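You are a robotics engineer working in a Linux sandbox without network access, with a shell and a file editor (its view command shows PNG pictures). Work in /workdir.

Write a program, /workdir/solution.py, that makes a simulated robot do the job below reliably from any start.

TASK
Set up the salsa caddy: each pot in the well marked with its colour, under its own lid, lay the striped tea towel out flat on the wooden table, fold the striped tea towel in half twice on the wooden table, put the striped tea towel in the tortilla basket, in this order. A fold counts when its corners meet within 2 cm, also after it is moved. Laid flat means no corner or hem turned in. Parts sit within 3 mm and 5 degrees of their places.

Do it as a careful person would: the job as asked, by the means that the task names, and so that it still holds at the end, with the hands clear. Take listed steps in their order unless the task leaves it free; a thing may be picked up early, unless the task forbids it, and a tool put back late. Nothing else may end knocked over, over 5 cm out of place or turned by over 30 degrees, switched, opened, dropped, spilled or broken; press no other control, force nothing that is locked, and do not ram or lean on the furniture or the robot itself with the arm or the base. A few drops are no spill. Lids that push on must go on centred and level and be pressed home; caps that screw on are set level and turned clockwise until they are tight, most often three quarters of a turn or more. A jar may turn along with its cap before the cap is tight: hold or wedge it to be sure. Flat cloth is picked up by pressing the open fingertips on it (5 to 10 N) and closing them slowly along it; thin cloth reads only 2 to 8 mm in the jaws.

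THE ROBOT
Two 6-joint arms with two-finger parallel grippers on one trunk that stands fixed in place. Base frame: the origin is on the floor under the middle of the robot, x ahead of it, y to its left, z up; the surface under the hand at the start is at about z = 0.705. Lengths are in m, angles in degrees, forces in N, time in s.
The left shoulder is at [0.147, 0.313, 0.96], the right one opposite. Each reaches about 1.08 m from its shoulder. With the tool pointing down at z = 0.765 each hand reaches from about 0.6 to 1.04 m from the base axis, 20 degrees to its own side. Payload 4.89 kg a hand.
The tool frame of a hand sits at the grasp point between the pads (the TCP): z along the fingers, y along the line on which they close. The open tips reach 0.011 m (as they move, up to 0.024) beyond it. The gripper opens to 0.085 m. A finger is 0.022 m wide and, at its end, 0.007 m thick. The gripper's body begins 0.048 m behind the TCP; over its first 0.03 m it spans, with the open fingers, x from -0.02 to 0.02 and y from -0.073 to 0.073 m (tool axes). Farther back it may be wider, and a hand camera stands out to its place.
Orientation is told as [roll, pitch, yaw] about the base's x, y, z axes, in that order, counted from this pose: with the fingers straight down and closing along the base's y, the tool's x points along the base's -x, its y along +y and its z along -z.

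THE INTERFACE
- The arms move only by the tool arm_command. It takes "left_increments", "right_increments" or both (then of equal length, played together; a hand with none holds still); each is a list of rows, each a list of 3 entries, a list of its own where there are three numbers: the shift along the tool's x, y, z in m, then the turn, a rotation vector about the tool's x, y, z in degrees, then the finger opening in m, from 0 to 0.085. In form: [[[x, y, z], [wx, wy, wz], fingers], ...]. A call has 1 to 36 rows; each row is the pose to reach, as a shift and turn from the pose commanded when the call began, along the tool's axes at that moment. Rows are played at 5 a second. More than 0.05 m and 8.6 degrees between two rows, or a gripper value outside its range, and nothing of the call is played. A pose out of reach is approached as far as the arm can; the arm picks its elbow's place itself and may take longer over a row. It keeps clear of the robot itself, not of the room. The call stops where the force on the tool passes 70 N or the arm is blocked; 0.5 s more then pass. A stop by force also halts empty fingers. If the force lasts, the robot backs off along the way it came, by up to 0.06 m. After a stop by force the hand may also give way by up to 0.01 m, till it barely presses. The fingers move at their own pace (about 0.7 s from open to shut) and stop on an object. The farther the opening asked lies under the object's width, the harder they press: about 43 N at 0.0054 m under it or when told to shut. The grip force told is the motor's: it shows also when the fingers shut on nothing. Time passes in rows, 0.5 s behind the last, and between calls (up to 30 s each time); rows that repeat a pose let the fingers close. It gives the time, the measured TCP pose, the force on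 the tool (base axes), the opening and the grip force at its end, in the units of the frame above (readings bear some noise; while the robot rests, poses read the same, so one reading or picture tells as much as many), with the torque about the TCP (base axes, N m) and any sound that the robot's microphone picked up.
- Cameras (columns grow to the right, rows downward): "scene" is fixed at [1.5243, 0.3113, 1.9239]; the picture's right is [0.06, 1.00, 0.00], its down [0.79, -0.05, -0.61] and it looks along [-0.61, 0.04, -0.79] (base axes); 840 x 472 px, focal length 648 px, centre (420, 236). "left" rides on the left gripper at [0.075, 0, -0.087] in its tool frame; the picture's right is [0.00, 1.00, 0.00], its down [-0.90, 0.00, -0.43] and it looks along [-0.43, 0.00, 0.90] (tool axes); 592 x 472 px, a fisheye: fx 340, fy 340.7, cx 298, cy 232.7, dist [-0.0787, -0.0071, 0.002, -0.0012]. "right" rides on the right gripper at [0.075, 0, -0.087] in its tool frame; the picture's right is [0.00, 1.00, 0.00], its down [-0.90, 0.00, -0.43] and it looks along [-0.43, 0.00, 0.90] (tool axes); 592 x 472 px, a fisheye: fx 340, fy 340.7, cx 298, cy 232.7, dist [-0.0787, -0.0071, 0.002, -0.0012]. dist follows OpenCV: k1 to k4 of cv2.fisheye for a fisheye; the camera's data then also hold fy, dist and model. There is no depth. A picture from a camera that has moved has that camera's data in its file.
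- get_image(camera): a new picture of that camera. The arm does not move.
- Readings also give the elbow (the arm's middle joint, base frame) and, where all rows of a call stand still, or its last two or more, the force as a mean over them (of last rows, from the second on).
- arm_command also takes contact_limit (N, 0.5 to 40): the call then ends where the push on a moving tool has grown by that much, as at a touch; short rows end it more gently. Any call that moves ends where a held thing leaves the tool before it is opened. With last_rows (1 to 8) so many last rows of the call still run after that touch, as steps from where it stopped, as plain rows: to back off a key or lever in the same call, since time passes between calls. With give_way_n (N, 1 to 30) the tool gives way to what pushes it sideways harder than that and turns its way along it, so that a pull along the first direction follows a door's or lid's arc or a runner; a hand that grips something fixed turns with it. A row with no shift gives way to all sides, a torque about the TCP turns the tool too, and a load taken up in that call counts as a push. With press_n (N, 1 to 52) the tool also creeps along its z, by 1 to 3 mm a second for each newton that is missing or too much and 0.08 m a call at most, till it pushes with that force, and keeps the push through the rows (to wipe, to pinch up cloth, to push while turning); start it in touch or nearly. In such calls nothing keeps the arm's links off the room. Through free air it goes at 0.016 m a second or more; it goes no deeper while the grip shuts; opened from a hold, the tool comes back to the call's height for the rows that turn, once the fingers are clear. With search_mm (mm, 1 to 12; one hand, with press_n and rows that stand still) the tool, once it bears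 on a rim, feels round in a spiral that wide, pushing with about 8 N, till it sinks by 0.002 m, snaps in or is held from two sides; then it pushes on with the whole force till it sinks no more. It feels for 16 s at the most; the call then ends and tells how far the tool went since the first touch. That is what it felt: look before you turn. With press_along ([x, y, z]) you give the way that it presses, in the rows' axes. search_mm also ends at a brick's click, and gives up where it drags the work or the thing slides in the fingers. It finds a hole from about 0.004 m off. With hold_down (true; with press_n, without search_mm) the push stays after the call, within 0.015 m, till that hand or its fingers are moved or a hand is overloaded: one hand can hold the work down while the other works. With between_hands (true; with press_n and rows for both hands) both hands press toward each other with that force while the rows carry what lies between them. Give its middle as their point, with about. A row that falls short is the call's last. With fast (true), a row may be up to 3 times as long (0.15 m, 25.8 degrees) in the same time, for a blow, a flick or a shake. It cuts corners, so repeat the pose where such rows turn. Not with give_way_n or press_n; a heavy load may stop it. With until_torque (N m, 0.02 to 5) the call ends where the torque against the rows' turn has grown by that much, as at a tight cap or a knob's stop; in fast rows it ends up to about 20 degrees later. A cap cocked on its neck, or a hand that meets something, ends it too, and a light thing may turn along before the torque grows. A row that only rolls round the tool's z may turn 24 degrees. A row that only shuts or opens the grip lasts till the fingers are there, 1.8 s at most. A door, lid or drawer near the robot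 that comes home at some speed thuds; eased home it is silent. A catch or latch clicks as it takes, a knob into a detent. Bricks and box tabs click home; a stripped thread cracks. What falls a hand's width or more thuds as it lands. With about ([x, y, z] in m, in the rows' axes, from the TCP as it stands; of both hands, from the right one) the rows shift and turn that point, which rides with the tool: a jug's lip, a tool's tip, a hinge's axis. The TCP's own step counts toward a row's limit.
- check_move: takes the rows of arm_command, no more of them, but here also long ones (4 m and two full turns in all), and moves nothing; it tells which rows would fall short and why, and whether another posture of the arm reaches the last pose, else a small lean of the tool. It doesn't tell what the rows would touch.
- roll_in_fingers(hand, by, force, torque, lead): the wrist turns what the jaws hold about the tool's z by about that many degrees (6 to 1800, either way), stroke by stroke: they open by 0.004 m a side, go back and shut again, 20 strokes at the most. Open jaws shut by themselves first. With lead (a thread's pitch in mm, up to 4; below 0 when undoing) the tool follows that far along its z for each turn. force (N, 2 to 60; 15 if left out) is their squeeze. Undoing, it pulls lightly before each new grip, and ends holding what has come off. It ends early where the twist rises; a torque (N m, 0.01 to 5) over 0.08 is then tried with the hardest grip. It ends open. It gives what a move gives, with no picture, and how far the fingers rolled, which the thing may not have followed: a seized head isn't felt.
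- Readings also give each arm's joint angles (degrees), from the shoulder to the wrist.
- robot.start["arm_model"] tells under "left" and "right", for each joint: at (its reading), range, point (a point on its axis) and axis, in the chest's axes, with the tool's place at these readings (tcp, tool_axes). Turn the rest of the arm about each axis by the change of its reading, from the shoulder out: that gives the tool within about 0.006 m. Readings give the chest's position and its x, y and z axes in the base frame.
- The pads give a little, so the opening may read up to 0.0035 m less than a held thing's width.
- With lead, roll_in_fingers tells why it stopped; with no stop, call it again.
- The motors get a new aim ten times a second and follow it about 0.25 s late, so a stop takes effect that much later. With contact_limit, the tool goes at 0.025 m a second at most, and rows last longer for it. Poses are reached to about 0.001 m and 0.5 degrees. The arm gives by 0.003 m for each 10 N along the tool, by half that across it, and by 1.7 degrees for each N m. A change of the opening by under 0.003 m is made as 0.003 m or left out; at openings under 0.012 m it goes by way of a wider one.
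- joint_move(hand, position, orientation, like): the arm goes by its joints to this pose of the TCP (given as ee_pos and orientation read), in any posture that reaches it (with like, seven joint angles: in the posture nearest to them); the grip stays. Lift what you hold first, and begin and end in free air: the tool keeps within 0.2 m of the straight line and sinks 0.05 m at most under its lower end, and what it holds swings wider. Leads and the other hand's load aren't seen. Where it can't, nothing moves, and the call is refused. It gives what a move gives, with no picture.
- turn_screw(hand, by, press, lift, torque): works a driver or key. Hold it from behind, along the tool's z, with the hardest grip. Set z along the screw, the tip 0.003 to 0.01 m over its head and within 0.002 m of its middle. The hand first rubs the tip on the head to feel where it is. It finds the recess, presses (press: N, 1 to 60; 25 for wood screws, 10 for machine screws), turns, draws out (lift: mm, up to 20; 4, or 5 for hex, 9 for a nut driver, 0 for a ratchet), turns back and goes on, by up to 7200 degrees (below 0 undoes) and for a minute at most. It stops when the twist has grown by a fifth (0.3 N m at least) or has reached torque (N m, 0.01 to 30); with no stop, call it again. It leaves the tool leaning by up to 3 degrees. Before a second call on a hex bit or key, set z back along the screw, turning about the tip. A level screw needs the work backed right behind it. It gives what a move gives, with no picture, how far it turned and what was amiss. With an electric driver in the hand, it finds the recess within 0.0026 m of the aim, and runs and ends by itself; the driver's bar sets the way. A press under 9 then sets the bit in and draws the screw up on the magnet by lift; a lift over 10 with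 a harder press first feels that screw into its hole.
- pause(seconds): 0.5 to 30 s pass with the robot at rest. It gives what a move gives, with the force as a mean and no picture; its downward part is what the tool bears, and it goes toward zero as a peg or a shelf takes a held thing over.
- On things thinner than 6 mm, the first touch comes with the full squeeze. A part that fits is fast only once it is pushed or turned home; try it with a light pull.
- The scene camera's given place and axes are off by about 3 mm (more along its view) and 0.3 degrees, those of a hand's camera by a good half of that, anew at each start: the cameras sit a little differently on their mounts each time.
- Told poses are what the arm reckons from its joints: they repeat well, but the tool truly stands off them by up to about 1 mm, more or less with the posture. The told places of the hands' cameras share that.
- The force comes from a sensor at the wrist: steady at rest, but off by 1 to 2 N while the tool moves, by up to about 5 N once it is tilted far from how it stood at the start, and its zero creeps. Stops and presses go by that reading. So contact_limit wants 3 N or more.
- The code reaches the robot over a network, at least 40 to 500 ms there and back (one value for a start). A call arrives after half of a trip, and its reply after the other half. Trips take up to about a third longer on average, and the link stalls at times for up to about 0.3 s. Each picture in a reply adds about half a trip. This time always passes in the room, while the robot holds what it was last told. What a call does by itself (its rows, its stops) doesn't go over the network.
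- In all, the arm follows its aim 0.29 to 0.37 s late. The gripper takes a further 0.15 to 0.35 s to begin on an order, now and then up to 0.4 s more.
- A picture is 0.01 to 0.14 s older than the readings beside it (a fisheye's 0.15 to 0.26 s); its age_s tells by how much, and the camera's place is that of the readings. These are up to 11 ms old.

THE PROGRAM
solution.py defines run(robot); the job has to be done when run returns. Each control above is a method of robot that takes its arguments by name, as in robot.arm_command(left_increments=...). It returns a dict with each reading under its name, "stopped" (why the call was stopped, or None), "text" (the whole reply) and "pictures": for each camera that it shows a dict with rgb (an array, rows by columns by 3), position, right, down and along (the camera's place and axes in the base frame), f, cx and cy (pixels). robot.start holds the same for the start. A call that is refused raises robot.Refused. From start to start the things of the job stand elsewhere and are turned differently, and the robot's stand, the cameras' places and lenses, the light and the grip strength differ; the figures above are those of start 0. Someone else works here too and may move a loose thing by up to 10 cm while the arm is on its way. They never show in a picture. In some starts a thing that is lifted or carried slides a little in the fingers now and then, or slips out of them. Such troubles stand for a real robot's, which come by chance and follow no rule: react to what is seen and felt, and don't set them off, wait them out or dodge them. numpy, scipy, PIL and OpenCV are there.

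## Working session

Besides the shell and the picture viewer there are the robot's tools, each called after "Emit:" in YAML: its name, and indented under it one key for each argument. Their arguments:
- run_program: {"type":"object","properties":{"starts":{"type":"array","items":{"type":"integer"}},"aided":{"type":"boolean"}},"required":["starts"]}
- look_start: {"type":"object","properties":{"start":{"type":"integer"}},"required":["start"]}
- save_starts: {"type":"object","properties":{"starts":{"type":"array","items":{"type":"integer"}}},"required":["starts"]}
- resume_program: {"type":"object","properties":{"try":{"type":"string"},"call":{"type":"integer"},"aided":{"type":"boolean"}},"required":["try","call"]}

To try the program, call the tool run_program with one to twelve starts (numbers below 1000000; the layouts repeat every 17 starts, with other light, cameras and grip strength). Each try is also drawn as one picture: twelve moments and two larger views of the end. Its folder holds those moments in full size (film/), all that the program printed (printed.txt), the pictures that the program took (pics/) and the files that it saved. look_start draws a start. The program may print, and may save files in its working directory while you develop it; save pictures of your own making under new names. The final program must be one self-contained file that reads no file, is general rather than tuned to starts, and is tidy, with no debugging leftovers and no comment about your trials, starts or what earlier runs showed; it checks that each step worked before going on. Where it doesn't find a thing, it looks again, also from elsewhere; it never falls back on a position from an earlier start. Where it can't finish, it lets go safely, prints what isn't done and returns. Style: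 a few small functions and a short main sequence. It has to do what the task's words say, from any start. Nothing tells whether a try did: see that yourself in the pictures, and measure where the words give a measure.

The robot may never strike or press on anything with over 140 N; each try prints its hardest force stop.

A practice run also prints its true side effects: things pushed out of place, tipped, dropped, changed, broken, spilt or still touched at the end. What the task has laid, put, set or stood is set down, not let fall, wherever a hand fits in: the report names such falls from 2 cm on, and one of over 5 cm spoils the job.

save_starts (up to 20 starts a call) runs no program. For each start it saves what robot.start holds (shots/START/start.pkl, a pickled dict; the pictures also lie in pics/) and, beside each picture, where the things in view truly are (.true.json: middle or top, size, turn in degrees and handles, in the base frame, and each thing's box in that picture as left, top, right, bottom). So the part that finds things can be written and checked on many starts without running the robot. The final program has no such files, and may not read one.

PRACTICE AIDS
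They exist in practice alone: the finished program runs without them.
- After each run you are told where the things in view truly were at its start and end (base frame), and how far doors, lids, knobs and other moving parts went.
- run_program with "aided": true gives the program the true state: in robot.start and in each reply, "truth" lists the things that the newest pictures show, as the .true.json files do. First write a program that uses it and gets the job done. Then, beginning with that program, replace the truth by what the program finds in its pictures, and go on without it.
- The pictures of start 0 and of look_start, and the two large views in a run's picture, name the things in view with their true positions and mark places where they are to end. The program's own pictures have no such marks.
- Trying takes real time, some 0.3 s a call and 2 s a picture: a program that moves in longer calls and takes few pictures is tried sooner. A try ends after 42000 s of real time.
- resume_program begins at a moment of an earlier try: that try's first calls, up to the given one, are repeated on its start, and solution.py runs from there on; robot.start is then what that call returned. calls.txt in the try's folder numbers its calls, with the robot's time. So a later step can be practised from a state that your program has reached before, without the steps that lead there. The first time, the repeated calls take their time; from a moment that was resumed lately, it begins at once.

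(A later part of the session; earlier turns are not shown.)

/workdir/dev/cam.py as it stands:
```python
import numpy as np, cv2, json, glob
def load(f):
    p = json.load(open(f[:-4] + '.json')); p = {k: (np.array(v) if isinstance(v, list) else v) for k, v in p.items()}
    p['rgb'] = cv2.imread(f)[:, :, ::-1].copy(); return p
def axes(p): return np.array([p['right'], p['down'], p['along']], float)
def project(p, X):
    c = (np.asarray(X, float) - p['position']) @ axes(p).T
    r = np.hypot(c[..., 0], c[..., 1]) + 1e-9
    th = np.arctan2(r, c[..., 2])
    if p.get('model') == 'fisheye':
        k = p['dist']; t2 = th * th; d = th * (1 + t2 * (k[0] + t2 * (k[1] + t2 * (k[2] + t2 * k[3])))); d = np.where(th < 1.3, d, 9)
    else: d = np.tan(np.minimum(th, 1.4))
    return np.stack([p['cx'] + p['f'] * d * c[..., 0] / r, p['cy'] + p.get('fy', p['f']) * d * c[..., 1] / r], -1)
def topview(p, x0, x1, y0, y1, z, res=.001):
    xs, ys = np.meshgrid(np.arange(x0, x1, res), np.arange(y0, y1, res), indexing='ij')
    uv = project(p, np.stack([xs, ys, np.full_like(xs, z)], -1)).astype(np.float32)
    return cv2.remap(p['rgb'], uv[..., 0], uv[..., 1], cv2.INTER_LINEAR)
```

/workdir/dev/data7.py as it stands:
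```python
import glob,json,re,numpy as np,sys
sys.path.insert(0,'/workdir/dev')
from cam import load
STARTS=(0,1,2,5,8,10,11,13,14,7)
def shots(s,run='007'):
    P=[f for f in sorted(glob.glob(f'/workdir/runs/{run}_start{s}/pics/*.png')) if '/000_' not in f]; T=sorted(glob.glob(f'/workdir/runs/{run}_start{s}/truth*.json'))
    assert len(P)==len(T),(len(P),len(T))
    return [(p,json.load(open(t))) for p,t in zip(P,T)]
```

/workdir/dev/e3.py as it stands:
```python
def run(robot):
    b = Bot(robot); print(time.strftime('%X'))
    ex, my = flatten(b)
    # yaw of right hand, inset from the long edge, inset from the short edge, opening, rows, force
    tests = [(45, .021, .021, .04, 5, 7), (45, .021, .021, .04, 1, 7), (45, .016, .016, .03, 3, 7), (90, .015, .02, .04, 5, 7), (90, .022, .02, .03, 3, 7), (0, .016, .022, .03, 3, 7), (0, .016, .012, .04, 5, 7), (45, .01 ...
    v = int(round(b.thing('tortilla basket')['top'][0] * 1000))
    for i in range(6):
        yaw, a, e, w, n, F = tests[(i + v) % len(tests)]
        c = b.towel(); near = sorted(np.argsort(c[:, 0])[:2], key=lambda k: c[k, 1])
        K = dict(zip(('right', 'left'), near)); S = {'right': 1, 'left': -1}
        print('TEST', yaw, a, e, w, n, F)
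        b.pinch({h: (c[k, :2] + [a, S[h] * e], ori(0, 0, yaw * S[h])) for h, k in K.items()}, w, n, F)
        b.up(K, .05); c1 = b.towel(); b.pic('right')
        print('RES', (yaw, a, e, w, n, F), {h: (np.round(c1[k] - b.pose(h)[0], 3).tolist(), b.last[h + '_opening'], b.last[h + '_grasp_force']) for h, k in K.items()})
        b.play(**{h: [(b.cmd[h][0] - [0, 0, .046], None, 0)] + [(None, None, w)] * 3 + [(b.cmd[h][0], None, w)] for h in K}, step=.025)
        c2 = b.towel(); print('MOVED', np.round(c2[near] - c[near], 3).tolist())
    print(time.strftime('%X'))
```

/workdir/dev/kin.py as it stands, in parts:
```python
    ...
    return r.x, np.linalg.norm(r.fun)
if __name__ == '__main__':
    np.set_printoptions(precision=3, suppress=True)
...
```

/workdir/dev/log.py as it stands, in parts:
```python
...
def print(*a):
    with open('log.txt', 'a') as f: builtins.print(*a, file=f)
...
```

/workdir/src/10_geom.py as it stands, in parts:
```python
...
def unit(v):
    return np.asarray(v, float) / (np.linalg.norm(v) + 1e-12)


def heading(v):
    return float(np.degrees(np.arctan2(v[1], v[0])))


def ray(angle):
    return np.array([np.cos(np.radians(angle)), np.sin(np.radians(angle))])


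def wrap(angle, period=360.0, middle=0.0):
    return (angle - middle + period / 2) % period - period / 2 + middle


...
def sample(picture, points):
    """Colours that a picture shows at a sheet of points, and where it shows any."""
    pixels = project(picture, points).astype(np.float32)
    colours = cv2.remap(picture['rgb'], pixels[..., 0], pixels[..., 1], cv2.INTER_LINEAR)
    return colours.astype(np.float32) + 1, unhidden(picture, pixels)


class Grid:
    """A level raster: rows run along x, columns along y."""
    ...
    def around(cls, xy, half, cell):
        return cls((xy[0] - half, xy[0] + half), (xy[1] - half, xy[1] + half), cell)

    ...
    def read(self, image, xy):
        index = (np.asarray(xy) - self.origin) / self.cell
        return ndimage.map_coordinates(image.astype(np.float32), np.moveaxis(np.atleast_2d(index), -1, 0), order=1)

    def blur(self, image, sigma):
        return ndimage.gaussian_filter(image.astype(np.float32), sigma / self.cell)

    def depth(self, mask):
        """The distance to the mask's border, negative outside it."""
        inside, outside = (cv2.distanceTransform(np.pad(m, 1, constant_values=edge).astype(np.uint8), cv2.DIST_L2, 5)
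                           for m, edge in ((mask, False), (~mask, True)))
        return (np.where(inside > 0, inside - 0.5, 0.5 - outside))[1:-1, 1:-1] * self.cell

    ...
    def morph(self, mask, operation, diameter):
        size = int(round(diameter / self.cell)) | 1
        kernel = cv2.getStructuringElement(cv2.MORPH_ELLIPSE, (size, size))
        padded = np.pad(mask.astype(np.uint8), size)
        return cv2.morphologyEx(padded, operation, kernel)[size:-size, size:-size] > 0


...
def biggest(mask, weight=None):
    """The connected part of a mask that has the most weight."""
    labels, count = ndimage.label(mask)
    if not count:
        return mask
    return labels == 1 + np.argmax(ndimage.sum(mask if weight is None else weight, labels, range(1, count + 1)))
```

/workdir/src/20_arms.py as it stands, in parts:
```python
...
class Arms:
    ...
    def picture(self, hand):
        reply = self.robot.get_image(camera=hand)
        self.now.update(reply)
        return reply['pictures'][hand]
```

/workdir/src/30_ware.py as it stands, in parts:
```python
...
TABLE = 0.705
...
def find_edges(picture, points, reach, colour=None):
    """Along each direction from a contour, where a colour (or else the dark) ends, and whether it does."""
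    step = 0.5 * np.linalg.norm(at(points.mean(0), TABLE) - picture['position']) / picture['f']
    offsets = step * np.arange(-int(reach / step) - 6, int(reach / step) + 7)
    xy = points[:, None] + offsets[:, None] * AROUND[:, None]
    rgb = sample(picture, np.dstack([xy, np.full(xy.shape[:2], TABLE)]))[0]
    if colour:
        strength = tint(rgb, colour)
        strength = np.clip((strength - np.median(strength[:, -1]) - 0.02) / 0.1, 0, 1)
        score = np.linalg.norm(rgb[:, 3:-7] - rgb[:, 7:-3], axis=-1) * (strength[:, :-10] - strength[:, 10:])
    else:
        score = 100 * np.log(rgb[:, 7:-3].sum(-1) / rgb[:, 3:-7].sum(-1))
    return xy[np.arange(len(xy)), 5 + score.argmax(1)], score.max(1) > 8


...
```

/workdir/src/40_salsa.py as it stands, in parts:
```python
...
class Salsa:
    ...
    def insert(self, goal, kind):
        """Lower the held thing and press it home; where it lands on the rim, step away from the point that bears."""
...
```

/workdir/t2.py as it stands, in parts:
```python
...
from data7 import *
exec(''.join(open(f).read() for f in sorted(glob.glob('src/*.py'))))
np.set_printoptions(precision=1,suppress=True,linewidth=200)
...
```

View /workdir/viz/a.png

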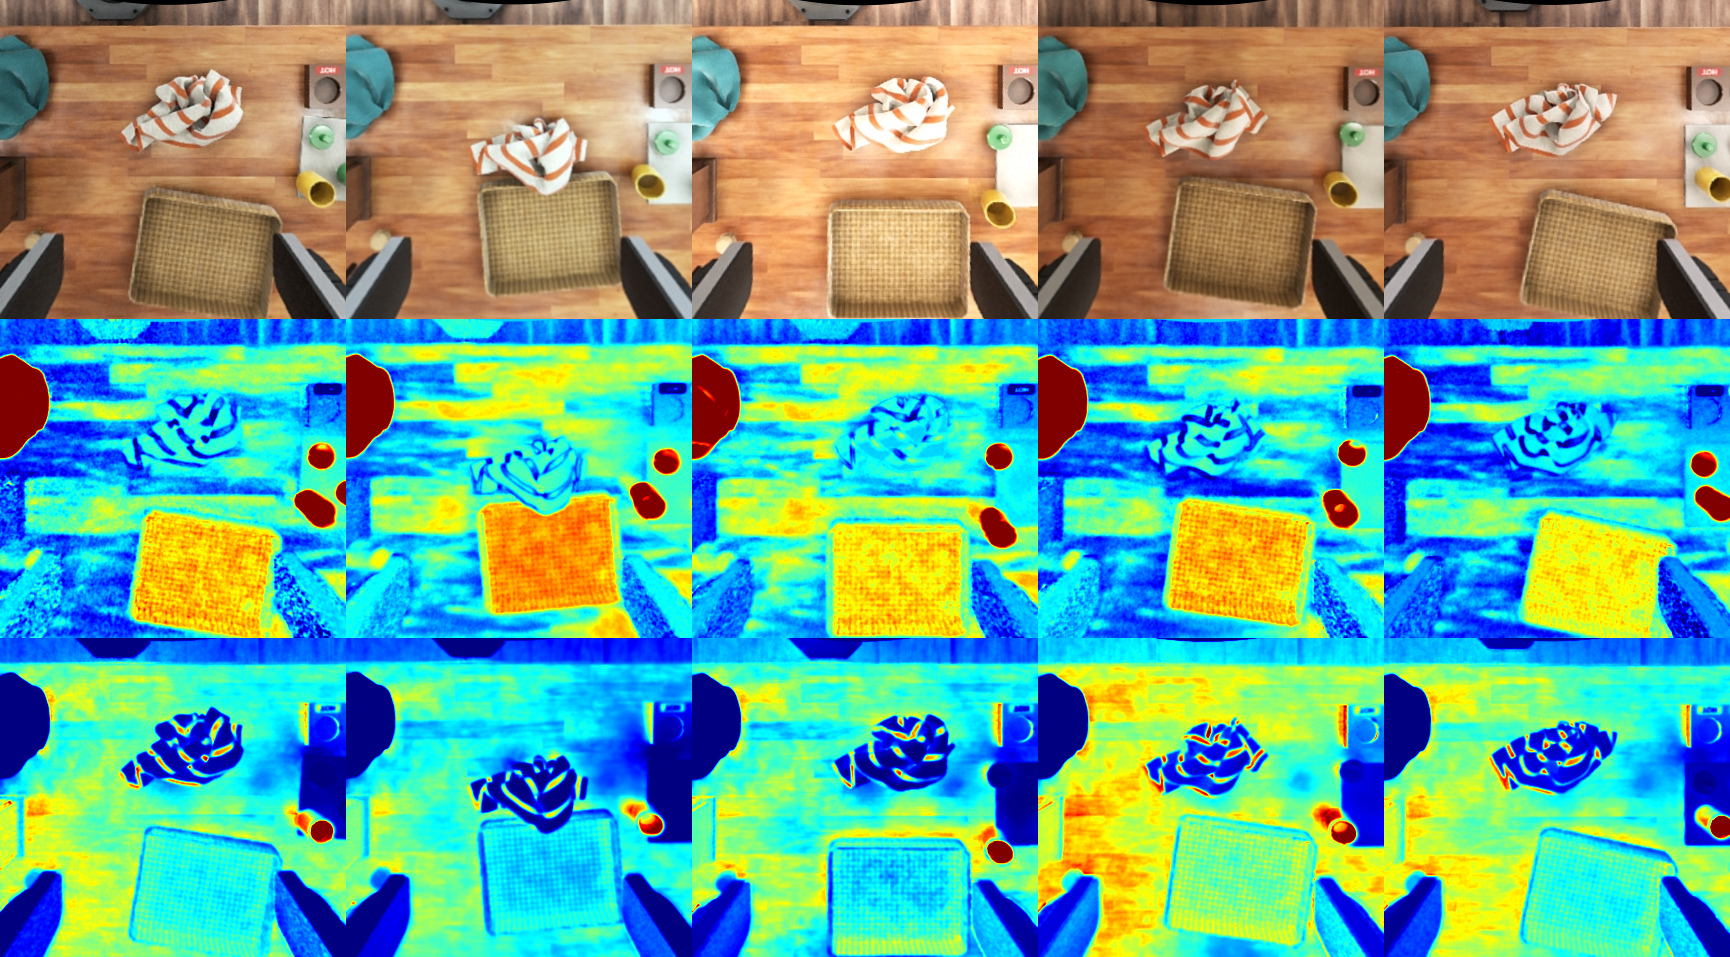

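```bash
cd /workdir && cat > src/50_see_towel.py <<'E'


# ---------------------------------------------------------------- seeing the towel and its surroundings

LONG, WIDE = 0.44, 0.30
BASKET, BASKET_RIM = np.array([0.214, 0.278]), TABLE + 0.036
Box = namedtuple('Box', 'middle angle size')       # a level rectangle; size is along the angle and across it
Corner = namedtuple('Corner', 'point inward angle')


def warmth(rgb):
    """About 0 for white, 0.5 to 1 for wood, more for the stripes."""
    return ndimage.gaussian_filter(np.log(rgb[..., 0] / rgb[..., 2]), 0.6)


def corners_of(box):
    return box.middle + (np.array([(-1, -1), (1, -1), (1, 1), (-1, 1)]) * box.size / 2) @ [ray(box.angle), ray(box.angle + 90)]


def find_table_edge(picture):
    """The x at which the bright, warm table top begins."""
    x, y, _ = picture['position']
    grid = Grid((x - 0.135, x + 0.05), (y - 0.2, y + 0.2), 0.001)
    rgb, seen = sample(picture, grid.points(TABLE))
    wood = warmth(rgb) + np.log(rgb[..., 0])
    steps = np.median((wood[6:] - wood[:-6]) * seen[:-6], 1)
    return grid.xy[3 + steps.argmax(), 0, 0] if steps.max() > 0.25 else None


def find_basket(picture, near):
    """The basket's opening, which is yellower than all around it, or None."""
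    grid, best = Grid.around((0, 0), 0.3, 0.003), (0.05, None)
    inner, outer = (tuple(np.rint(size[::-1] / grid.cell).astype(int) | 1) for size in (BASKET, BASKET + 0.06))
    for angle in np.arange(-36, 37, 1.5):
        xy = near + grid.xy @ np.array([ray(angle), ray(angle + 90)])
        rgb, seen = sample(picture, np.dstack([xy, np.full(xy.shape[:2], BASKET_RIM)]))
        yellow = np.log(rgb[..., 1] ** 2 / rgb[..., 0] / rgb[..., 2])
        yellow = np.clip(yellow - np.median(yellow[seen]), -0.05, 0.25) * seen
        score = 2.5 * (cv2.blur(yellow, inner) - cv2.blur(yellow, outer))
        if score.max() > best[0]:
            best = score.max(), Box(xy[np.unravel_index(score.argmax(), score.shape)], angle, BASKET)
    return best[1]


class Cloth:
    """The towel's white bands in one steep picture, with the stripes between them."""

    def __init__(self, picture, grid, z=TABLE + 0.002):
        rgb, seen = sample(picture, grid.points(z))
        self.grid, self.warm, blue = grid, warmth(rgb), rgb[..., 2]
        ground = ndimage.grey_closing(self.warm, size=2 * [int(0.07 / grid.cell)])
        sure = seen & (ground - self.warm > 0.5) & (blue > 1.25 * np.median(blue[seen]))
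        sure &= biggest(grid.morph(grid.morph(sure, cv2.MORPH_CLOSE, 0.022), cv2.MORPH_OPEN, 0.02))
        self.mask, self.white = sure, 0.0
        if sure.any():
            self.white = np.median(self.warm[sure])
            self.pale = (seen & (blue > 0.55 * np.median(blue[sure])) & (ground - self.warm > 0.15) & (self.warm > self.white - 0.3)
                         & (self.warm < np.minimum((ground + self.white) / 2, self.white + 0.4)))
            body = ndimage.binary_fill_holes(grid.morph(self.pale, cv2.MORPH_CLOSE, 0.022))
            self.mask = body & grid.morph(biggest(grid.morph(body, cv2.MORPH_OPEN, 0.016), sure), cv2.MORPH_DILATE, 0.014)
        self.area = self.mask.sum() * grid.cell ** 2
        self.depth = grid.depth(self.mask)

    def inside(self, xy):
        return self.grid.read(self.depth, xy)

    def middle(self):
        return self.grid.xy[self.mask].mean(0)

    def corners(self):
        """The tips of the outline, each with its way into the cloth and its angle."""
        points = self.grid.xy[self.mask]
        hull = cv2.approxPolyDP(cv2.convexHull(np.float32(1000 * points)), 8, True)[:, 0] / 1000
        corners = []
        for point in hull.astype(float):
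            near = points[np.linalg.norm(points - point, axis=1) < 0.05]
            corners.append(Corner(point, unit(near.mean(0) - point), 360 * len(near) * self.grid.cell ** 2 / (np.pi * 0.05 ** 2)))
        return corners

    def along_stripes(self, xy, angle):
        """For each point, from 1 where the stripes about it run at the angle to -1 where they run across."""
        rows, columns = np.gradient(self.grid.blur(self.warm, 0.002))
        doubled = (rows + 1j * columns) ** 2 * (self.depth > 0.005)
        parallel = -np.real(doubled * np.exp(-2j * np.radians(angle)))
        return self.grid.read(self.grid.blur(parallel, 0.012) / (self.grid.blur(np.abs(doubled), 0.012) + 1e-9), xy)

    def pinch_spot(self, point, angles, margin):
        """The place nearest to a point where both fingertips rest on cloth, and the line along which they close."""
        spots = Grid.around(point, 0.09, 0.002).xy.reshape(-1, 2)
        best = (np.inf, None, None)
        for angle in angles:
            tips = np.array(list(product((-0.0235, 0, 0.0235), (-0.008, 0.008)))) @ [ray(angle), ray(angle + 90)]
            cost = np.linalg.norm(spots - point, axis=1) + 5 * np.maximum(margin - self.inside(spots[:, None] + tips).min(1), 0)
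            best = min(best, (cost.min(), spots[cost.argmin()], angle), key=lambda choice: choice[0])
        return best[1:]

    def long_hems(self):
        """Pairs of corners (right, left) that end a long hem lying on top, with the side on which the cloth lies."""
        hems = []
        for right, left in permutations([corner for corner in self.corners() if corner.angle < 135], 2):
            line = left.point - right.point
            if line[1] > 0 and LONG - 0.09 < np.linalg.norm(line) < LONG + 0.03:
                side = np.sign((self.middle() - right.point) @ ray(heading(line) + 90))
                band = right.point + np.outer(np.linspace(0.12, 0.88, 20), line) + side * 0.03 * ray(heading(line) + 90)
                parallel = np.mean((self.along_stripes(band, heading(line)) > 0.7) & (self.inside(band) > 0))
                if parallel > 0.55:
                    hems.append((parallel / 10 + np.linalg.norm(line), right, left, side))
        return sorted(hems, key=lambda hem: -hem[0])

    def box(self):
        """The rectangle whose sides run along the outline's, its first size more along x."""
        border = self.grid.border(self.mask)
        middle, size, angle = cv2.minAreaRect(np.float32(1000 * border))
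        box = Box(np.array(middle) / 1000, wrap(angle, 90), np.array(size)[::1 if abs(wrap(angle, 180)) < 45 else -1] / 1000)
        return box
E
cat > t3.py <<'E'
import sys,time,glob; sys.path.insert(0,'dev')
from data7 import *
exec(''.join(open(f).read() for f in sorted(glob.glob('src/*.py'))))
np.set_printoptions(precision=3,suppress=True,linewidth=200)
def draw(p,c):
    g=c.grid; im=np.ascontiguousarray(np.uint8(sample(p,g.points(TABLE))[0]-1)[...,::-1]); px=lambda q:tuple(int(round(a)) for a in ((q-g.origin)/g.cell)[::-1])
    for q in g.border(c.mask): im[px(q)[::-1]]=(255,0,0)
    if c.area:
        for k in c.corners():
            if k.angle<135:
                s,a=c.pinch_spot(k.point,heading(k.inward)+np.array([0,-20,20]),.003); cv2.line(im,px(s-.0235*ray(a)),px(s+.0235*ray(a)),(0,160,0),2); cv2.putText(im,f'{k.angle:.0f}',px(k.point),0,.4,(0,0,0))
        for h in c.long_hems(): cv2.line(im,px(h[1].point),px(h[2].point),(255,0,255),1)
    return im
if __name__=='__main__':
  ims=[]
  for s in STARTS:
    S=shots(s); p=load(S[1][0]); e=np.array(p['position']); ex,ty=e[0]-.1,e[1]-.25
    t0=time.time(); c=Cloth(p,Grid((ex,ex+.46),(ty-.06,ty+.6),.002)); t0=time.time()-t0
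    tb=[t for x in S for t in x[1] if t['name']=='tortilla basket' and 'top' in t][0]
    B=[find_basket(load(S[k][0]),np.array([ex+.46,ty+.3])) for k in (1,2)]
    print(s,round(find_table_edge(p)-ex,4),*[(b.middle-tb['top'][:2],round(b.angle-tb['yaw']-90,1)) for b in B],round(t0,2))
    ims.append(draw(p,c)[:230,:330])
  cv2.imwrite('viz/a.png',np.vstack([np.hstack(ims[:5]),np.hstack(ims[5:])]))
E
python3 t3.py
```

```text
0 -0.005 (array([-0.   , -0.008]), np.float64(0.0)) (array([-0.005, -0.004]), np.float64(-1.5)) 0.02
1 -0.007 (array([-0.136,  0.381]), np.float64(-22.5)) (array([-0.006, -0.007]), np.float64(-1.5)) 0.02
2 -0.007 (array([-0.002, -0.008]), np.float64(1.0)) (array([ 0.001, -0.005]), np.float64(1.0)) 0.02
5 -0.004 (array([-0.005, -0.009]), np.float64(4.5)) (array([-0.007, -0.008]), np.float64(0.0)) 0.02
8 -0.007 (array([ 0.002, -0.006]), np.float64(1.5)) (array([-0.006, -0.008]), np.float64(0.0)) 0.02
10 -0.005 (array([-0.   , -0.011]), np.float64(-0.5)) (array([-0.006, -0.008]), np.float64(-0.5)) 0.02
11 -0.004 (array([ 0.003, -0.006]), np.float64(0.0)) (array([-0.006, -0.006]), np.float64(0.0)) 0.02
13 -0.002 (array([ 0.003, -0.009]), np.float64(0.5)) (array([-0.006, -0.005]), np.float64(0.5)) 0.02
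14 -0.002 (array([ 0.005, -0.014]), np.float64(-1.5)) (array([-0.007, -0.007]), np.float64(0.0)) 0.02
7 -0.003 (array([-0.   , -0.013]), np.float64(2.5)) (array([ 0.003, -0.009]), np.float64(-0.5)) 0.02
```

View /workdir/viz/a.png

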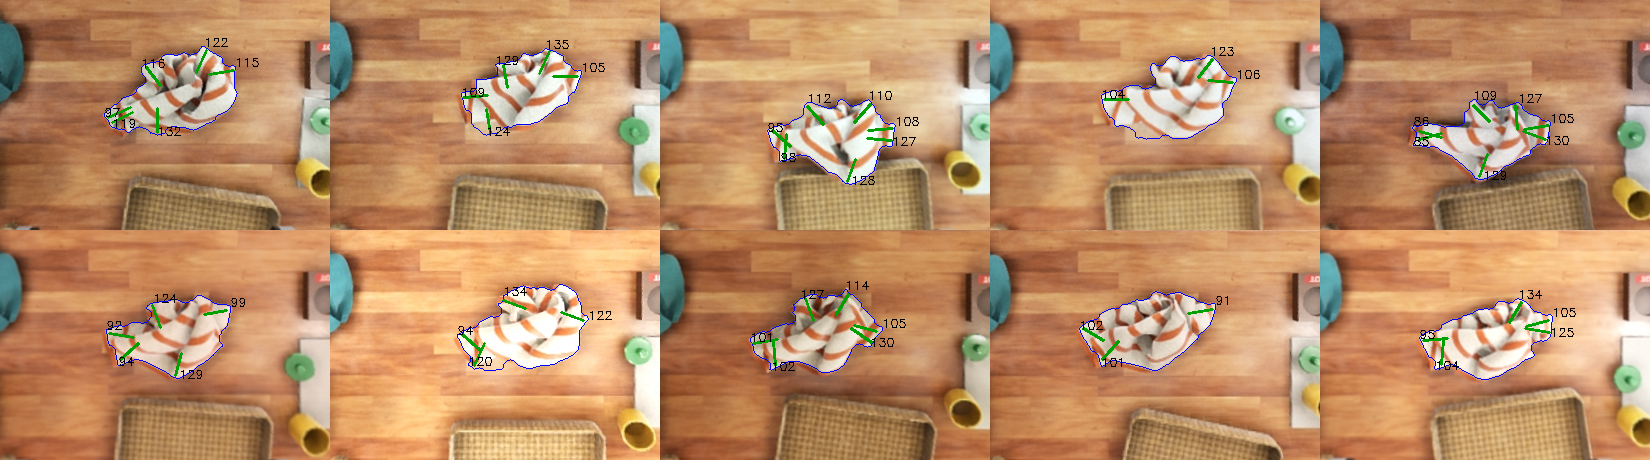

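```bash
cd /workdir && ls && ls src dev && cat src/10_geom.py src/20_arms.py
```

```text
build.py
dev
m.py
mock.py
montage.py
pics
runs
shots
solution.py
src
start0
t1.py
t2.py
t3.py
tr.py
viz
dev:
base.py
cam.py
data7.py
e1.py
e2.py
e3.py
e4.py
e6.py
e7.py
flat.py
kin.py
log.py
logs.py
old_cloth.py

src:
10_geom.py
20_arms.py
30_ware.py
40_salsa.py
50_see_towel.py
"""Set up the salsa caddy, then spread, fold and stow the striped tea towel."""
from collections import namedtuple
from itertools import permutations, product

import cv2
import numpy as np
from scipy import ndimage
from scipy.optimize import least_squares
from scipy.spatial.transform import Rotation

SIDE = {'left': 1, 'right': -1}
UP = np.array([0.0, 0.0, 1.0])


class GiveUp(Exception):
    """A step cannot be finished."""


# ---------------------------------------------------------------- geometry

def unit(v):
    return np.asarray(v, float) / (np.linalg.norm(v) + 1e-12)


def heading(v):
    return float(np.degrees(np.arctan2(v[1], v[0])))


def ray(angle):
    return np.array([np.cos(np.radians(angle)), np.sin(np.radians(angle))])


def wrap(angle, period=360.0, middle=0.0):
    return (angle - middle + period / 2) % period - period / 2 + middle


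def at(xy, z):
    return np.array([xy[0], xy[1], z], float)


def turn(rotation_vector):
    return Rotation.from_rotvec(rotation_vector, degrees=True).as_matrix()


def lean_between(a, b):
    """The shortest turn from one direction to another, as a rotation vector."""
    return unit(np.cross(a, b)) * np.degrees(np.arctan2(np.linalg.norm(np.cross(a, b)), np.dot(a, b)))


def tool(yaw=0.0, roll=0.0, pitch=0.0):
    """Tool axes for an orientation as the robot tells it."""
    return Rotation.from_euler('xyz', [roll, pitch, yaw], degrees=True).as_matrix() @ np.diag([-1.0, 1.0, -1.0])


def project(picture, points):
    """Pixels (column, row) of points of the base frame."""
    axes = np.array([picture['right'], picture['down'], picture['along']], float)
    local = (np.asarray(points, float) - picture['position']) @ axes.T
    across = np.hypot(local[..., 0], local[..., 1]) + 1e-9
    angle = np.minimum(np.arctan2(across, local[..., 2]), 1.35)
    if picture.get('model') == 'fisheye':
        radius = angle * np.polyval([*picture['dist'][::-1], 1.0], angle ** 2)
    else:
        radius = np.tan(angle)
    return np.stack([picture['cx'] + picture['f'] * radius * local[..., 0] / across,
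                     picture['cy'] + picture.get('fy', picture['f']) * radius * local[..., 1] / across], -1)


def onto_level(picture, points, z):
    """Where the lines of sight through some points meet the level z."""
    eye = np.array(picture['position'], float)
    return eye[:2] + (points[..., :2] - eye[:2]) * ((z - eye[2]) / (points[..., 2:] - eye[2]))


def unhidden(picture, pixels):
    """Which pixels show the room rather than the camera's rim or the open fingers."""
    u, v = pixels[..., 0], pixels[..., 1]
    rows, columns = picture['rgb'].shape[:2]
    inside = (u > 1) & (v > 1) & (u < columns - 2) & (v < rows - 2)
    if picture.get('model') != 'fisheye':
        return inside
    u, v = np.abs(u - picture['cx']), v - picture['cy']
    return inside & (np.hypot(u, v) < 292) & ((v < 34) | ((u < 88) & (v < 170)) | (v < 34 + 0.9 * (u - 160)) & (v < 95))


def sample(picture, points):
    """Colours that a picture shows at a sheet of points, and where it shows any."""
    pixels = project(picture, points).astype(np.float32)
    colours = cv2.remap(picture['rgb'], pixels[..., 0], pixels[..., 1], cv2.INTER_LINEAR)
    return colours.astype(np.float32) + 1, unhidden(picture, pixels)


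class Grid:
    """A level raster: rows run along x, columns along y."""

    def __init__(self, x, y, cell):
        self.cell, self.origin = cell, np.array([x[0], y[0]])
        self.xy = np.stack(np.meshgrid(np.arange(*x, cell), np.arange(*y, cell), indexing='ij'), -1)

    @classmethod
    def around(cls, xy, half, cell):
        return cls((xy[0] - half, xy[0] + half), (xy[1] - half, xy[1] + half), cell)

    def points(self, z):
        return np.dstack([self.xy, np.full(self.xy.shape[:2], z)])

    def read(self, image, xy):
        index = (np.asarray(xy) - self.origin) / self.cell
        return ndimage.map_coordinates(image.astype(np.float32), np.moveaxis(np.atleast_2d(index), -1, 0), order=1)

    def blur(self, image, sigma):
        return ndimage.gaussian_filter(image.astype(np.float32), sigma / self.cell)

    def depth(self, mask):
        """The distance to the mask's border, negative outside it."""
        inside, outside = (cv2.distanceTransform(np.pad(m, 1, constant_values=edge).astype(np.uint8), cv2.DIST_L2, 5)
                           for m, edge in ((mask, False), (~mask, True)))
        return (np.where(inside > 0, inside - 0.5, 0.5 - outside))[1:-1, 1:-1] * self.cell

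    def border(self, mask):
        """Points along the mask's outer borders."""
        contours, _ = cv2.findContours(mask.astype(np.uint8), cv2.RETR_EXTERNAL, cv2.CHAIN_APPROX_NONE)
        return self.origin + np.vstack([c[:, 0, ::-1] for c in contours] + [np.zeros((0, 2))]) * self.cell

    def morph(self, mask, operation, diameter):
        size = int(round(diameter / self.cell)) | 1
        kernel = cv2.getStructuringElement(cv2.MORPH_ELLIPSE, (size, size))
        padded = np.pad(mask.astype(np.uint8), size)
        return cv2.morphologyEx(padded, operation, kernel)[size:-size, size:-size] > 0


def parts(mask):
    labels, count = ndimage.label(mask)
    return [labels == k for k in range(1, count + 1)]


def biggest(mask, weight=None):
    """The connected part of a mask that has the most weight."""
    labels, count = ndimage.label(mask)
    if not count:
        return mask
    return labels == 1 + np.argmax(ndimage.sum(mask if weight is None else weight, labels, range(1, count + 1)))


# ---------------------------------------------------------------- the arms

OPEN = 0.085
To = namedtuple('To', 'position yaw opening lean', defaults=(None, None, None, None))
To.__doc__ = """A waypoint. What is None stays as it is; without a lean the hand leans just enough to reach."""


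def lean_to_reach(hand, position):
    """The least outward lean (a rotation vector) that brings a position within the arm's reach."""
    outward = position[:2] - (0.06, 0.42 * SIDE[hand])
    radius = np.sqrt(max(outward @ outward - 0.134 ** 2, 0))
    for angle in range(0, 61):
        cos, sin = ray(angle)
        if np.hypot(radius - 0.242 * sin - 0.1 * cos, position[2] + 0.242 * cos - 0.1 * sin - 0.96) < 0.785:
            break
    return angle * at(ray(heading(outward) - 90), 0)


class Arms:
    """Plays waypoints on one arm or both and keeps the latest readings."""

    def __init__(self, robot):
        self.robot, self.now, self.aim = robot, dict(robot.start), {}
        for hand in SIDE:
            self.aim[hand] = self.measured(hand, min(self.opening(hand), OPEN))

    def position(self, hand):
        return np.array(self.now[hand + '_ee_pos'], float)

    def force(self, hand):
        return np.array(self.now[hand + '_ft_force'], float)

    def moment(self, hand):
        return np.array(self.now[hand + '_moment'], float)

    def opening(self, hand):
        return self.now[hand + '_opening']

    def axes(self, hand):
        roll, pitch, yaw = self.now[hand + '_orientation']
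        return tool(yaw, roll, pitch)

    def measured(self, hand, opening):
        """The pose that the arm must be aiming at, from where it stands and how hard it pushes."""
        axes = self.axes(hand)
        lean = lean_between(-UP, axes[:, 2])
        push = max(0.0, -self.force(hand) @ axes[:, 2])
        position = self.position(hand) + axes[:, 2] * 0.0003 * push * (push > 2.5)
        return To(position, wrap(heading(turn(-lean) @ -axes[:, 0]), middle=30), opening, lean)

    def rows(self, ways, step):
        """The same number of poses for each hand, so that the hands pass their waypoints together."""
        rows, last = {hand: [] for hand in ways}, {hand: self.aim[hand] for hand in ways}
        for index in range(max(map(len, ways.values()))):
            goals, count = {}, 1
            for hand, way in ways.items():
                goal, old = way[index] if index < len(way) else To(), last[hand]
                if goal.position is not None and goal.lean is None:
                    goal = goal._replace(lean=lean_to_reach(hand, np.asarray(goal.position)))
                goals[hand] = goal = To(*(o if g is None else np.asarray(g, float) for o, g in zip(old, goal)))
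                angle = np.hypot(goal.yaw - old.yaw, np.linalg.norm(goal.lean - old.lean))
                count = max(count, int(np.ceil(max(np.linalg.norm(goal.position - old.position) / step, angle / 8))))
            for hand, goal in goals.items():
                rows[hand] += [To(*(o + (g - o) * k / count for o, g in zip(last[hand], goal)))
                               for k in range(1, count + 1)]
            last = goals
        return rows

    def increments(self, hand, poses):
        start = self.aim[hand]
        back = (turn(start.lean) @ tool(start.yaw)).T
        return [[(back @ (pose.position - start.position)).tolist(),
                 Rotation.from_matrix(back @ turn(pose.lean) @ tool(pose.yaw)).as_rotvec(degrees=True).tolist(),
                 float(np.clip(pose.opening, 0, OPEN))] for pose in poses]

    def move(self, ways, step=0.045, **options):
        """Play {hand: waypoints}; tells why the move stopped early, if it did."""
        rows = self.rows(ways, step)
        for first in range(0, max(map(len, rows.values())), 36):
            part = {hand: poses[first:first + 36] for hand, poses in rows.items()}
            reply = self.robot.arm_command(**{hand + '_increments': self.increments(hand, poses)
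                                              for hand, poses in part.items()}, **options)
            self.now.update(reply)
            for hand, poses in part.items():
                found = self.measured(hand, poses[-1].opening)
                astray = np.linalg.norm(found.position - poses[-1].position) > 0.0025
                self.aim[hand] = found if astray or reply['stopped'] or 'press_n' in options else poses[-1]
            if reply['stopped']:
                return reply['stopped']
        return None

    def toward(self, hand, position):
        """The waypoint that shifts the hand without turning it."""
        return To(position, lean=self.aim[hand].lean)

    def above(self, hand, rise):
        return self.toward(hand, self.aim[hand].position + rise * UP)

    def picture(self, hand):
        reply = self.robot.get_image(camera=hand)
        self.now.update(reply)
        return reply['pictures'][hand]
```

```bash
cd /workdir && cat src/40_salsa.py src/50_see_towel.py
```

```text
# ---------------------------------------------------------------- setting up the caddy

Grip = namedtuple('Grip', 'height before shut width carry foot')
GRIPS = {'pot': Grip(height=0.021, before=OPEN, shut=0.048, width=0.0535, carry=TABLE + 0.125, foot=0.012),
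         'lid': Grip(height=0.026, before=0.05, shut=0.008, width=0.016, carry=TABLE + 0.135, foot=0.0065)}
SPOTS = ((0, 0), (0.12, 0), (0, -0.2), (0, 0.2), (-0.12, 0), (0.25, -0.15), (0.25, 0.15))


class Salsa:
    """The left hand puts the pots into their wells and the lids onto their pots."""

    def __init__(self, arms):
        self.arms, self.caddy, self.seated = arms, None, set()

    def move(self, *way, **options):
        return self.arms.move({'left': way}, **options)

    def look(self, xy, z=TABLE + 0.345):
        self.move(To(at(xy + (0.105, 0), z), 0))
        return self.arms.picture('left')

    def survey(self):
        """Find the caddy afresh; gives the picture."""
        near = np.mean(list(self.caddy.wells.values()), 0) if self.caddy else np.array([0.5, 0.55])
        for spot in SPOTS:
            picture = self.look(near + spot)
            self.caddy = find_caddy(picture, near + spot, 0.26)
            if self.caddy:
                middle = np.mean(list(self.caddy.wells.values()), 0)
                return picture if np.linalg.norm(middle - near - spot) < 0.04 else self.survey()
        raise GiveUp('the salsa caddy is not to be seen')

    def search(self, picture, kind, colour):
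        """Find a loose pot or lid, and the yaw that keeps the fingers farthest from the other things."""
        near = np.mean(list(self.caddy.wells.values()), 0)
        for spot in SPOTS:
            picture = self.look(near + spot) if any(spot) else picture
            ware = find_ware(picture, near + spot + (0.1, 0), 0.3, kind, colour, self.caddy)
            if ware:
                others = [find_ware(picture, ware.middle, 0.14, 'pot', other, self.caddy) for other in COLOURS
                          if (kind, colour) != ('pot', other)]
                return ware, free_yaw(ware, [other.middle[:2] for other in others if other])
        raise GiveUp(f'the {colour} {kind} is not to be seen')

    def pick(self, ware, yaw):
        """Look closely, take the thing along its axis and lift it; tells whether it is held."""
        grip = GRIPS[ware.kind]
        self.move(To(at(ware.middle, ware.middle[2] + 0.125), yaw, OPEN))
        ware = find_ware(self.arms.picture('left'), ware.middle, 0.07, ware.kind, ware.colour, self.caddy)
        if not ware:
            return False
        grasp = ware.middle + grip.height * ware.axis
        self.move(To(grasp + 0.045 * ware.axis, yaw, grip.before, lean_between(UP, ware.axis)))
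        if not self.move(self.arms.toward('left', grasp), step=0.005, contact_limit=6):
            self.move(To(opening=grip.shut))
        if abs(self.arms.opening('left') - grip.width) > 0.004 or self.arms.aim['left'].opening > grip.width:
            self.withdraw(grip.before)
            return False
        return not self.move(self.arms.above('left', 0.02), To(at(grasp, grip.carry)), step=0.03)

    def withdraw(self, opening):
        self.move(To(opening=opening))
        self.move(self.arms.above('left', 0.07), To(opening=OPEN))

    def aim(self, kind, colour):
        """See the held thing and its place in one picture; gives the waypoint that would seat it."""
        arms, grip = self.arms, GRIPS[kind]
        yaw = heading(self.caddy.across) + np.copysign(90, arms.aim['left'].yaw)
        well = self.caddy.wells[colour]
        if self.move(To(at(well + 0.075 * ray(yaw), grip.carry), yaw), step=0.03):
            return None
        picture, tcp = arms.picture('left'), arms.position('left')
        held, _ = fit(Ware(kind, colour, tcp - grip.height * UP, UP), picture, (0.004, 0.004, 0.005), 8, (0.02, 0.012, 0.007, 0.004))
        place = Ware('well', None, at(well, CADDY_TOP), UP) if kind == 'pot' else Ware('seated pot', colour, at(well, SEAT['pot']), UP)
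        seen, share = fit(place, picture, (0.005, 0.005, 0.005), 0, (0.012, 0.008, 0.005, 0.003))
        print('   aim', r3(held.middle - tcp, 4), r3(held.axis), r3(seen.middle - place.middle, 4), r3(share, 2))
        if share < 0.65:
            return None
        lean = lean_between(held.axis, UP) * (held.axis[2] < np.cos(np.radians(2)))
        return To(at(well, SEAT[kind]) + seen.middle - place.middle - turn(lean) @ (held.middle - tcp), yaw, None, lean)

    def insert(self, goal, kind):
        """Lower the held thing and press it home; where it lands on the rim, step away from the point that bears."""
        arms, foot, seat = self.arms, GRIPS[kind].foot, goal.position
        self.move(goal._replace(position=at(seat, arms.position('left')[2])), goal._replace(position=seat + (foot + 0.005) * UP), step=0.025)
        for _ in range(8):
            self.move(arms.toward('left', seat - 0.005 * UP), step=0.002, contact_limit=4)
            touch, force, moment = arms.position('left'), arms.force('left'), arms.moment('left')
            self.move(arms.above('left', -0.003), To())
            push, torque = arms.force('left') - force, arms.moment('left') - moment
            print('   insert', r3(touch - goal.position, 4), r3(push, 1), r3(torque))
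            if not self.holds(kind):
                return False
            if touch[2] - seat[2] < foot / 2 - 0.0002 and push[2] > 2:
                return True
            if push[2] > 2:
                seat = at(touch - 0.0008 * unit(np.cross(UP, torque) - 0.045 * push * (1, 1, 0)), seat[2])
                self.move(arms.above('left', 0.006), arms.toward('left', at(seat, touch[2] + 0.002)), step=0.006)
        self.move(To(at(seat, GRIPS[kind].carry)))
        return False

    def holds(self, kind):
        return abs(self.arms.opening('left') - GRIPS[kind].width) < 0.004

    def place(self, kind, colour):
        for attempt in range(4):
            if attempt:
                self.survey()
            goal = self.aim(kind, colour)
            if goal and self.holds(kind) and self.insert(goal, kind):
                self.seated.add((kind, colour))
                break
            if not self.holds(kind):
                break
        else:
            raise GiveUp(f'the {colour} {kind} does not go into its place')
        self.withdraw(GRIPS[kind].width + 0.016)

    def set_up(self):
        for _ in range(12):
            picture = self.survey()
            for colour in COLOURS:
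                kind = 'lid' if ('lid', colour) in self.seated else 'pot'
                if (kind, colour) in self.seated and not shown_in_place(picture, self.caddy, kind, colour):
                    self.seated.discard((kind, colour))
            missing = [thing for thing in product(SEAT, COLOURS) if thing not in self.seated]
            print('MISSING', missing)
            if not missing:
                return
            if self.pick(*self.search(picture, *missing[0])):
                self.place(*missing[0])
        raise GiveUp('the salsa caddy is not set up')


def free_yaw(ware, obstacles):
    """The yaw at which the open fingers keep clear of obstacles and close along the thing's tilt, if any."""
    def merit(yaw):
        fingers = ware.middle[:2] + np.outer((0.048, -0.048), ray(yaw + 90))
        room = min([0.06] + [np.linalg.norm(fingers - xy, axis=1).min() for xy in obstacles])
        return room + 0.03 * abs(ware.axis[:2] @ ray(yaw + 90)) - 0.00001 * abs(yaw)
    return max(range(-90, 91, 15), key=merit)


# ---------------------------------------------------------------- seeing the towel and its surroundings

LONG, WIDE = 0.44, 0.30
BASKET, BASKET_RIM = np.array([0.214, 0.278]), TABLE + 0.036
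Box = namedtuple('Box', 'middle angle size')       # a level rectangle; size is along the angle and across it
Corner = namedtuple('Corner', 'point inward angle')


def warmth(rgb):
    """About 0 for white, 0.5 to 1 for wood, more for the stripes."""
    return ndimage.gaussian_filter(np.log(rgb[..., 0] / rgb[..., 2]), 0.6)


def corners_of(box):
    return box.middle + (np.array([(-1, -1), (1, -1), (1, 1), (-1, 1)]) * box.size / 2) @ [ray(box.angle), ray(box.angle + 90)]


def find_table_edge(picture):
    """The x at which the bright, warm table top begins."""
    x, y, _ = picture['position']
    grid = Grid((x - 0.135, x + 0.05), (y - 0.2, y + 0.2), 0.001)
    rgb, seen = sample(picture, grid.points(TABLE))
    wood = warmth(rgb) + np.log(rgb[..., 0])
    steps = np.median((wood[6:] - wood[:-6]) * seen[:-6], 1)
    return grid.xy[3 + steps.argmax(), 0, 0] if steps.max() > 0.25 else None


def find_basket(picture, near):
    """The basket's opening, which is yellower than all around it, or None."""
    grid, best = Grid.around((0, 0), 0.3, 0.003), (0.05, None)
    inner, outer = (tuple(np.rint(size[::-1] / grid.cell).astype(int) | 1) for size in (BASKET, BASKET + 0.06))
    for angle in np.arange(-36, 37, 1.5):
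        xy = near + grid.xy @ np.array([ray(angle), ray(angle + 90)])
        rgb, seen = sample(picture, np.dstack([xy, np.full(xy.shape[:2], BASKET_RIM)]))
        yellow = np.log(rgb[..., 1] ** 2 / rgb[..., 0] / rgb[..., 2])
        yellow = np.clip(yellow - np.median(yellow[seen]), -0.05, 0.25) * seen
        score = 2.5 * (cv2.blur(yellow, inner) - cv2.blur(yellow, outer))
        if score.max() > best[0]:
            best = score.max(), Box(xy[np.unravel_index(score.argmax(), score.shape)], angle, BASKET)
    return best[1]


class Cloth:
    """The towel's white bands in one steep picture, with the stripes between them."""

    def __init__(self, picture, grid, z=TABLE + 0.002):
        rgb, seen = sample(picture, grid.points(z))
        self.grid, self.warm, blue = grid, warmth(rgb), rgb[..., 2]
        ground = ndimage.grey_closing(self.warm, size=2 * [int(0.07 / grid.cell)])
        sure = seen & (ground - self.warm > 0.5) & (blue > 1.25 * np.median(blue[seen]))
        sure &= biggest(grid.morph(grid.morph(sure, cv2.MORPH_CLOSE, 0.022), cv2.MORPH_OPEN, 0.02))
        self.mask, self.white = sure, 0.0
        if sure.any():
            self.white = np.median(self.warm[sure])
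            self.pale = (seen & (blue > 0.55 * np.median(blue[sure])) & (ground - self.warm > 0.15) & (self.warm > self.white - 0.3)
                         & (self.warm < np.minimum((ground + self.white) / 2, self.white + 0.4)))
            body = ndimage.binary_fill_holes(grid.morph(self.pale, cv2.MORPH_CLOSE, 0.022))
            self.mask = body & grid.morph(biggest(grid.morph(body, cv2.MORPH_OPEN, 0.016), sure), cv2.MORPH_DILATE, 0.014)
        self.area = self.mask.sum() * grid.cell ** 2
        self.depth = grid.depth(self.mask)

    def inside(self, xy):
        return self.grid.read(self.depth, xy)

    def middle(self):
        return self.grid.xy[self.mask].mean(0)

    def corners(self):
        """The tips of the outline, each with its way into the cloth and its angle."""
        points = self.grid.xy[self.mask]
        hull = cv2.approxPolyDP(cv2.convexHull(np.float32(1000 * points)), 8, True)[:, 0] / 1000
        corners = []
        for point in hull.astype(float):
            near = points[np.linalg.norm(points - point, axis=1) < 0.05]
            corners.append(Corner(point, unit(near.mean(0) - point), 360 * len(near) * self.grid.cell ** 2 / (np.pi * 0.05 ** 2)))
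        return corners

    def along_stripes(self, xy, angle):
        """For each point, from 1 where the stripes about it run at the angle to -1 where they run across."""
        rows, columns = np.gradient(self.grid.blur(self.warm, 0.002))
        doubled = (rows + 1j * columns) ** 2 * (self.depth > 0.005)
        parallel = -np.real(doubled * np.exp(-2j * np.radians(angle)))
        return self.grid.read(self.grid.blur(parallel, 0.012) / (self.grid.blur(np.abs(doubled), 0.012) + 1e-9), xy)

    def pinch_spot(self, point, angles, margin):
        """The place nearest to a point where both fingertips rest on cloth, and the line along which they close."""
        spots = Grid.around(point, 0.09, 0.002).xy.reshape(-1, 2)
        best = (np.inf, None, None)
        for angle in angles:
            tips = np.array(list(product((-0.0235, 0, 0.0235), (-0.008, 0.008)))) @ [ray(angle), ray(angle + 90)]
            cost = np.linalg.norm(spots - point, axis=1) + 5 * np.maximum(margin - self.inside(spots[:, None] + tips).min(1), 0)
            best = min(best, (cost.min(), spots[cost.argmin()], angle), key=lambda choice: choice[0])
        return best[1:]

    def long_hems(self):
        """Pairs of corners (right, left) that end a long hem lying on top, with the side on which the cloth lies."""
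        hems = []
        for right, left in permutations([corner for corner in self.corners() if corner.angle < 135], 2):
            line = left.point - right.point
            if line[1] > 0 and LONG - 0.09 < np.linalg.norm(line) < LONG + 0.03:
                side = np.sign((self.middle() - right.point) @ ray(heading(line) + 90))
                band = right.point + np.outer(np.linspace(0.12, 0.88, 20), line) + side * 0.03 * ray(heading(line) + 90)
                parallel = np.mean((self.along_stripes(band, heading(line)) > 0.7) & (self.inside(band) > 0))
                if parallel > 0.55:
                    hems.append((parallel / 10 + np.linalg.norm(line), right, left, side))
        return sorted(hems, key=lambda hem: -hem[0])

    def box(self):
        """The rectangle whose sides run along the outline's, its first size more along x."""
        border = self.grid.border(self.mask)
        middle, size, angle = cv2.minAreaRect(np.float32(1000 * border))
        box = Box(np.array(middle) / 1000, wrap(angle, 90), np.array(size)[::1 if abs(wrap(angle, 180)) < 45 else -1] / 1000)
        return box
```

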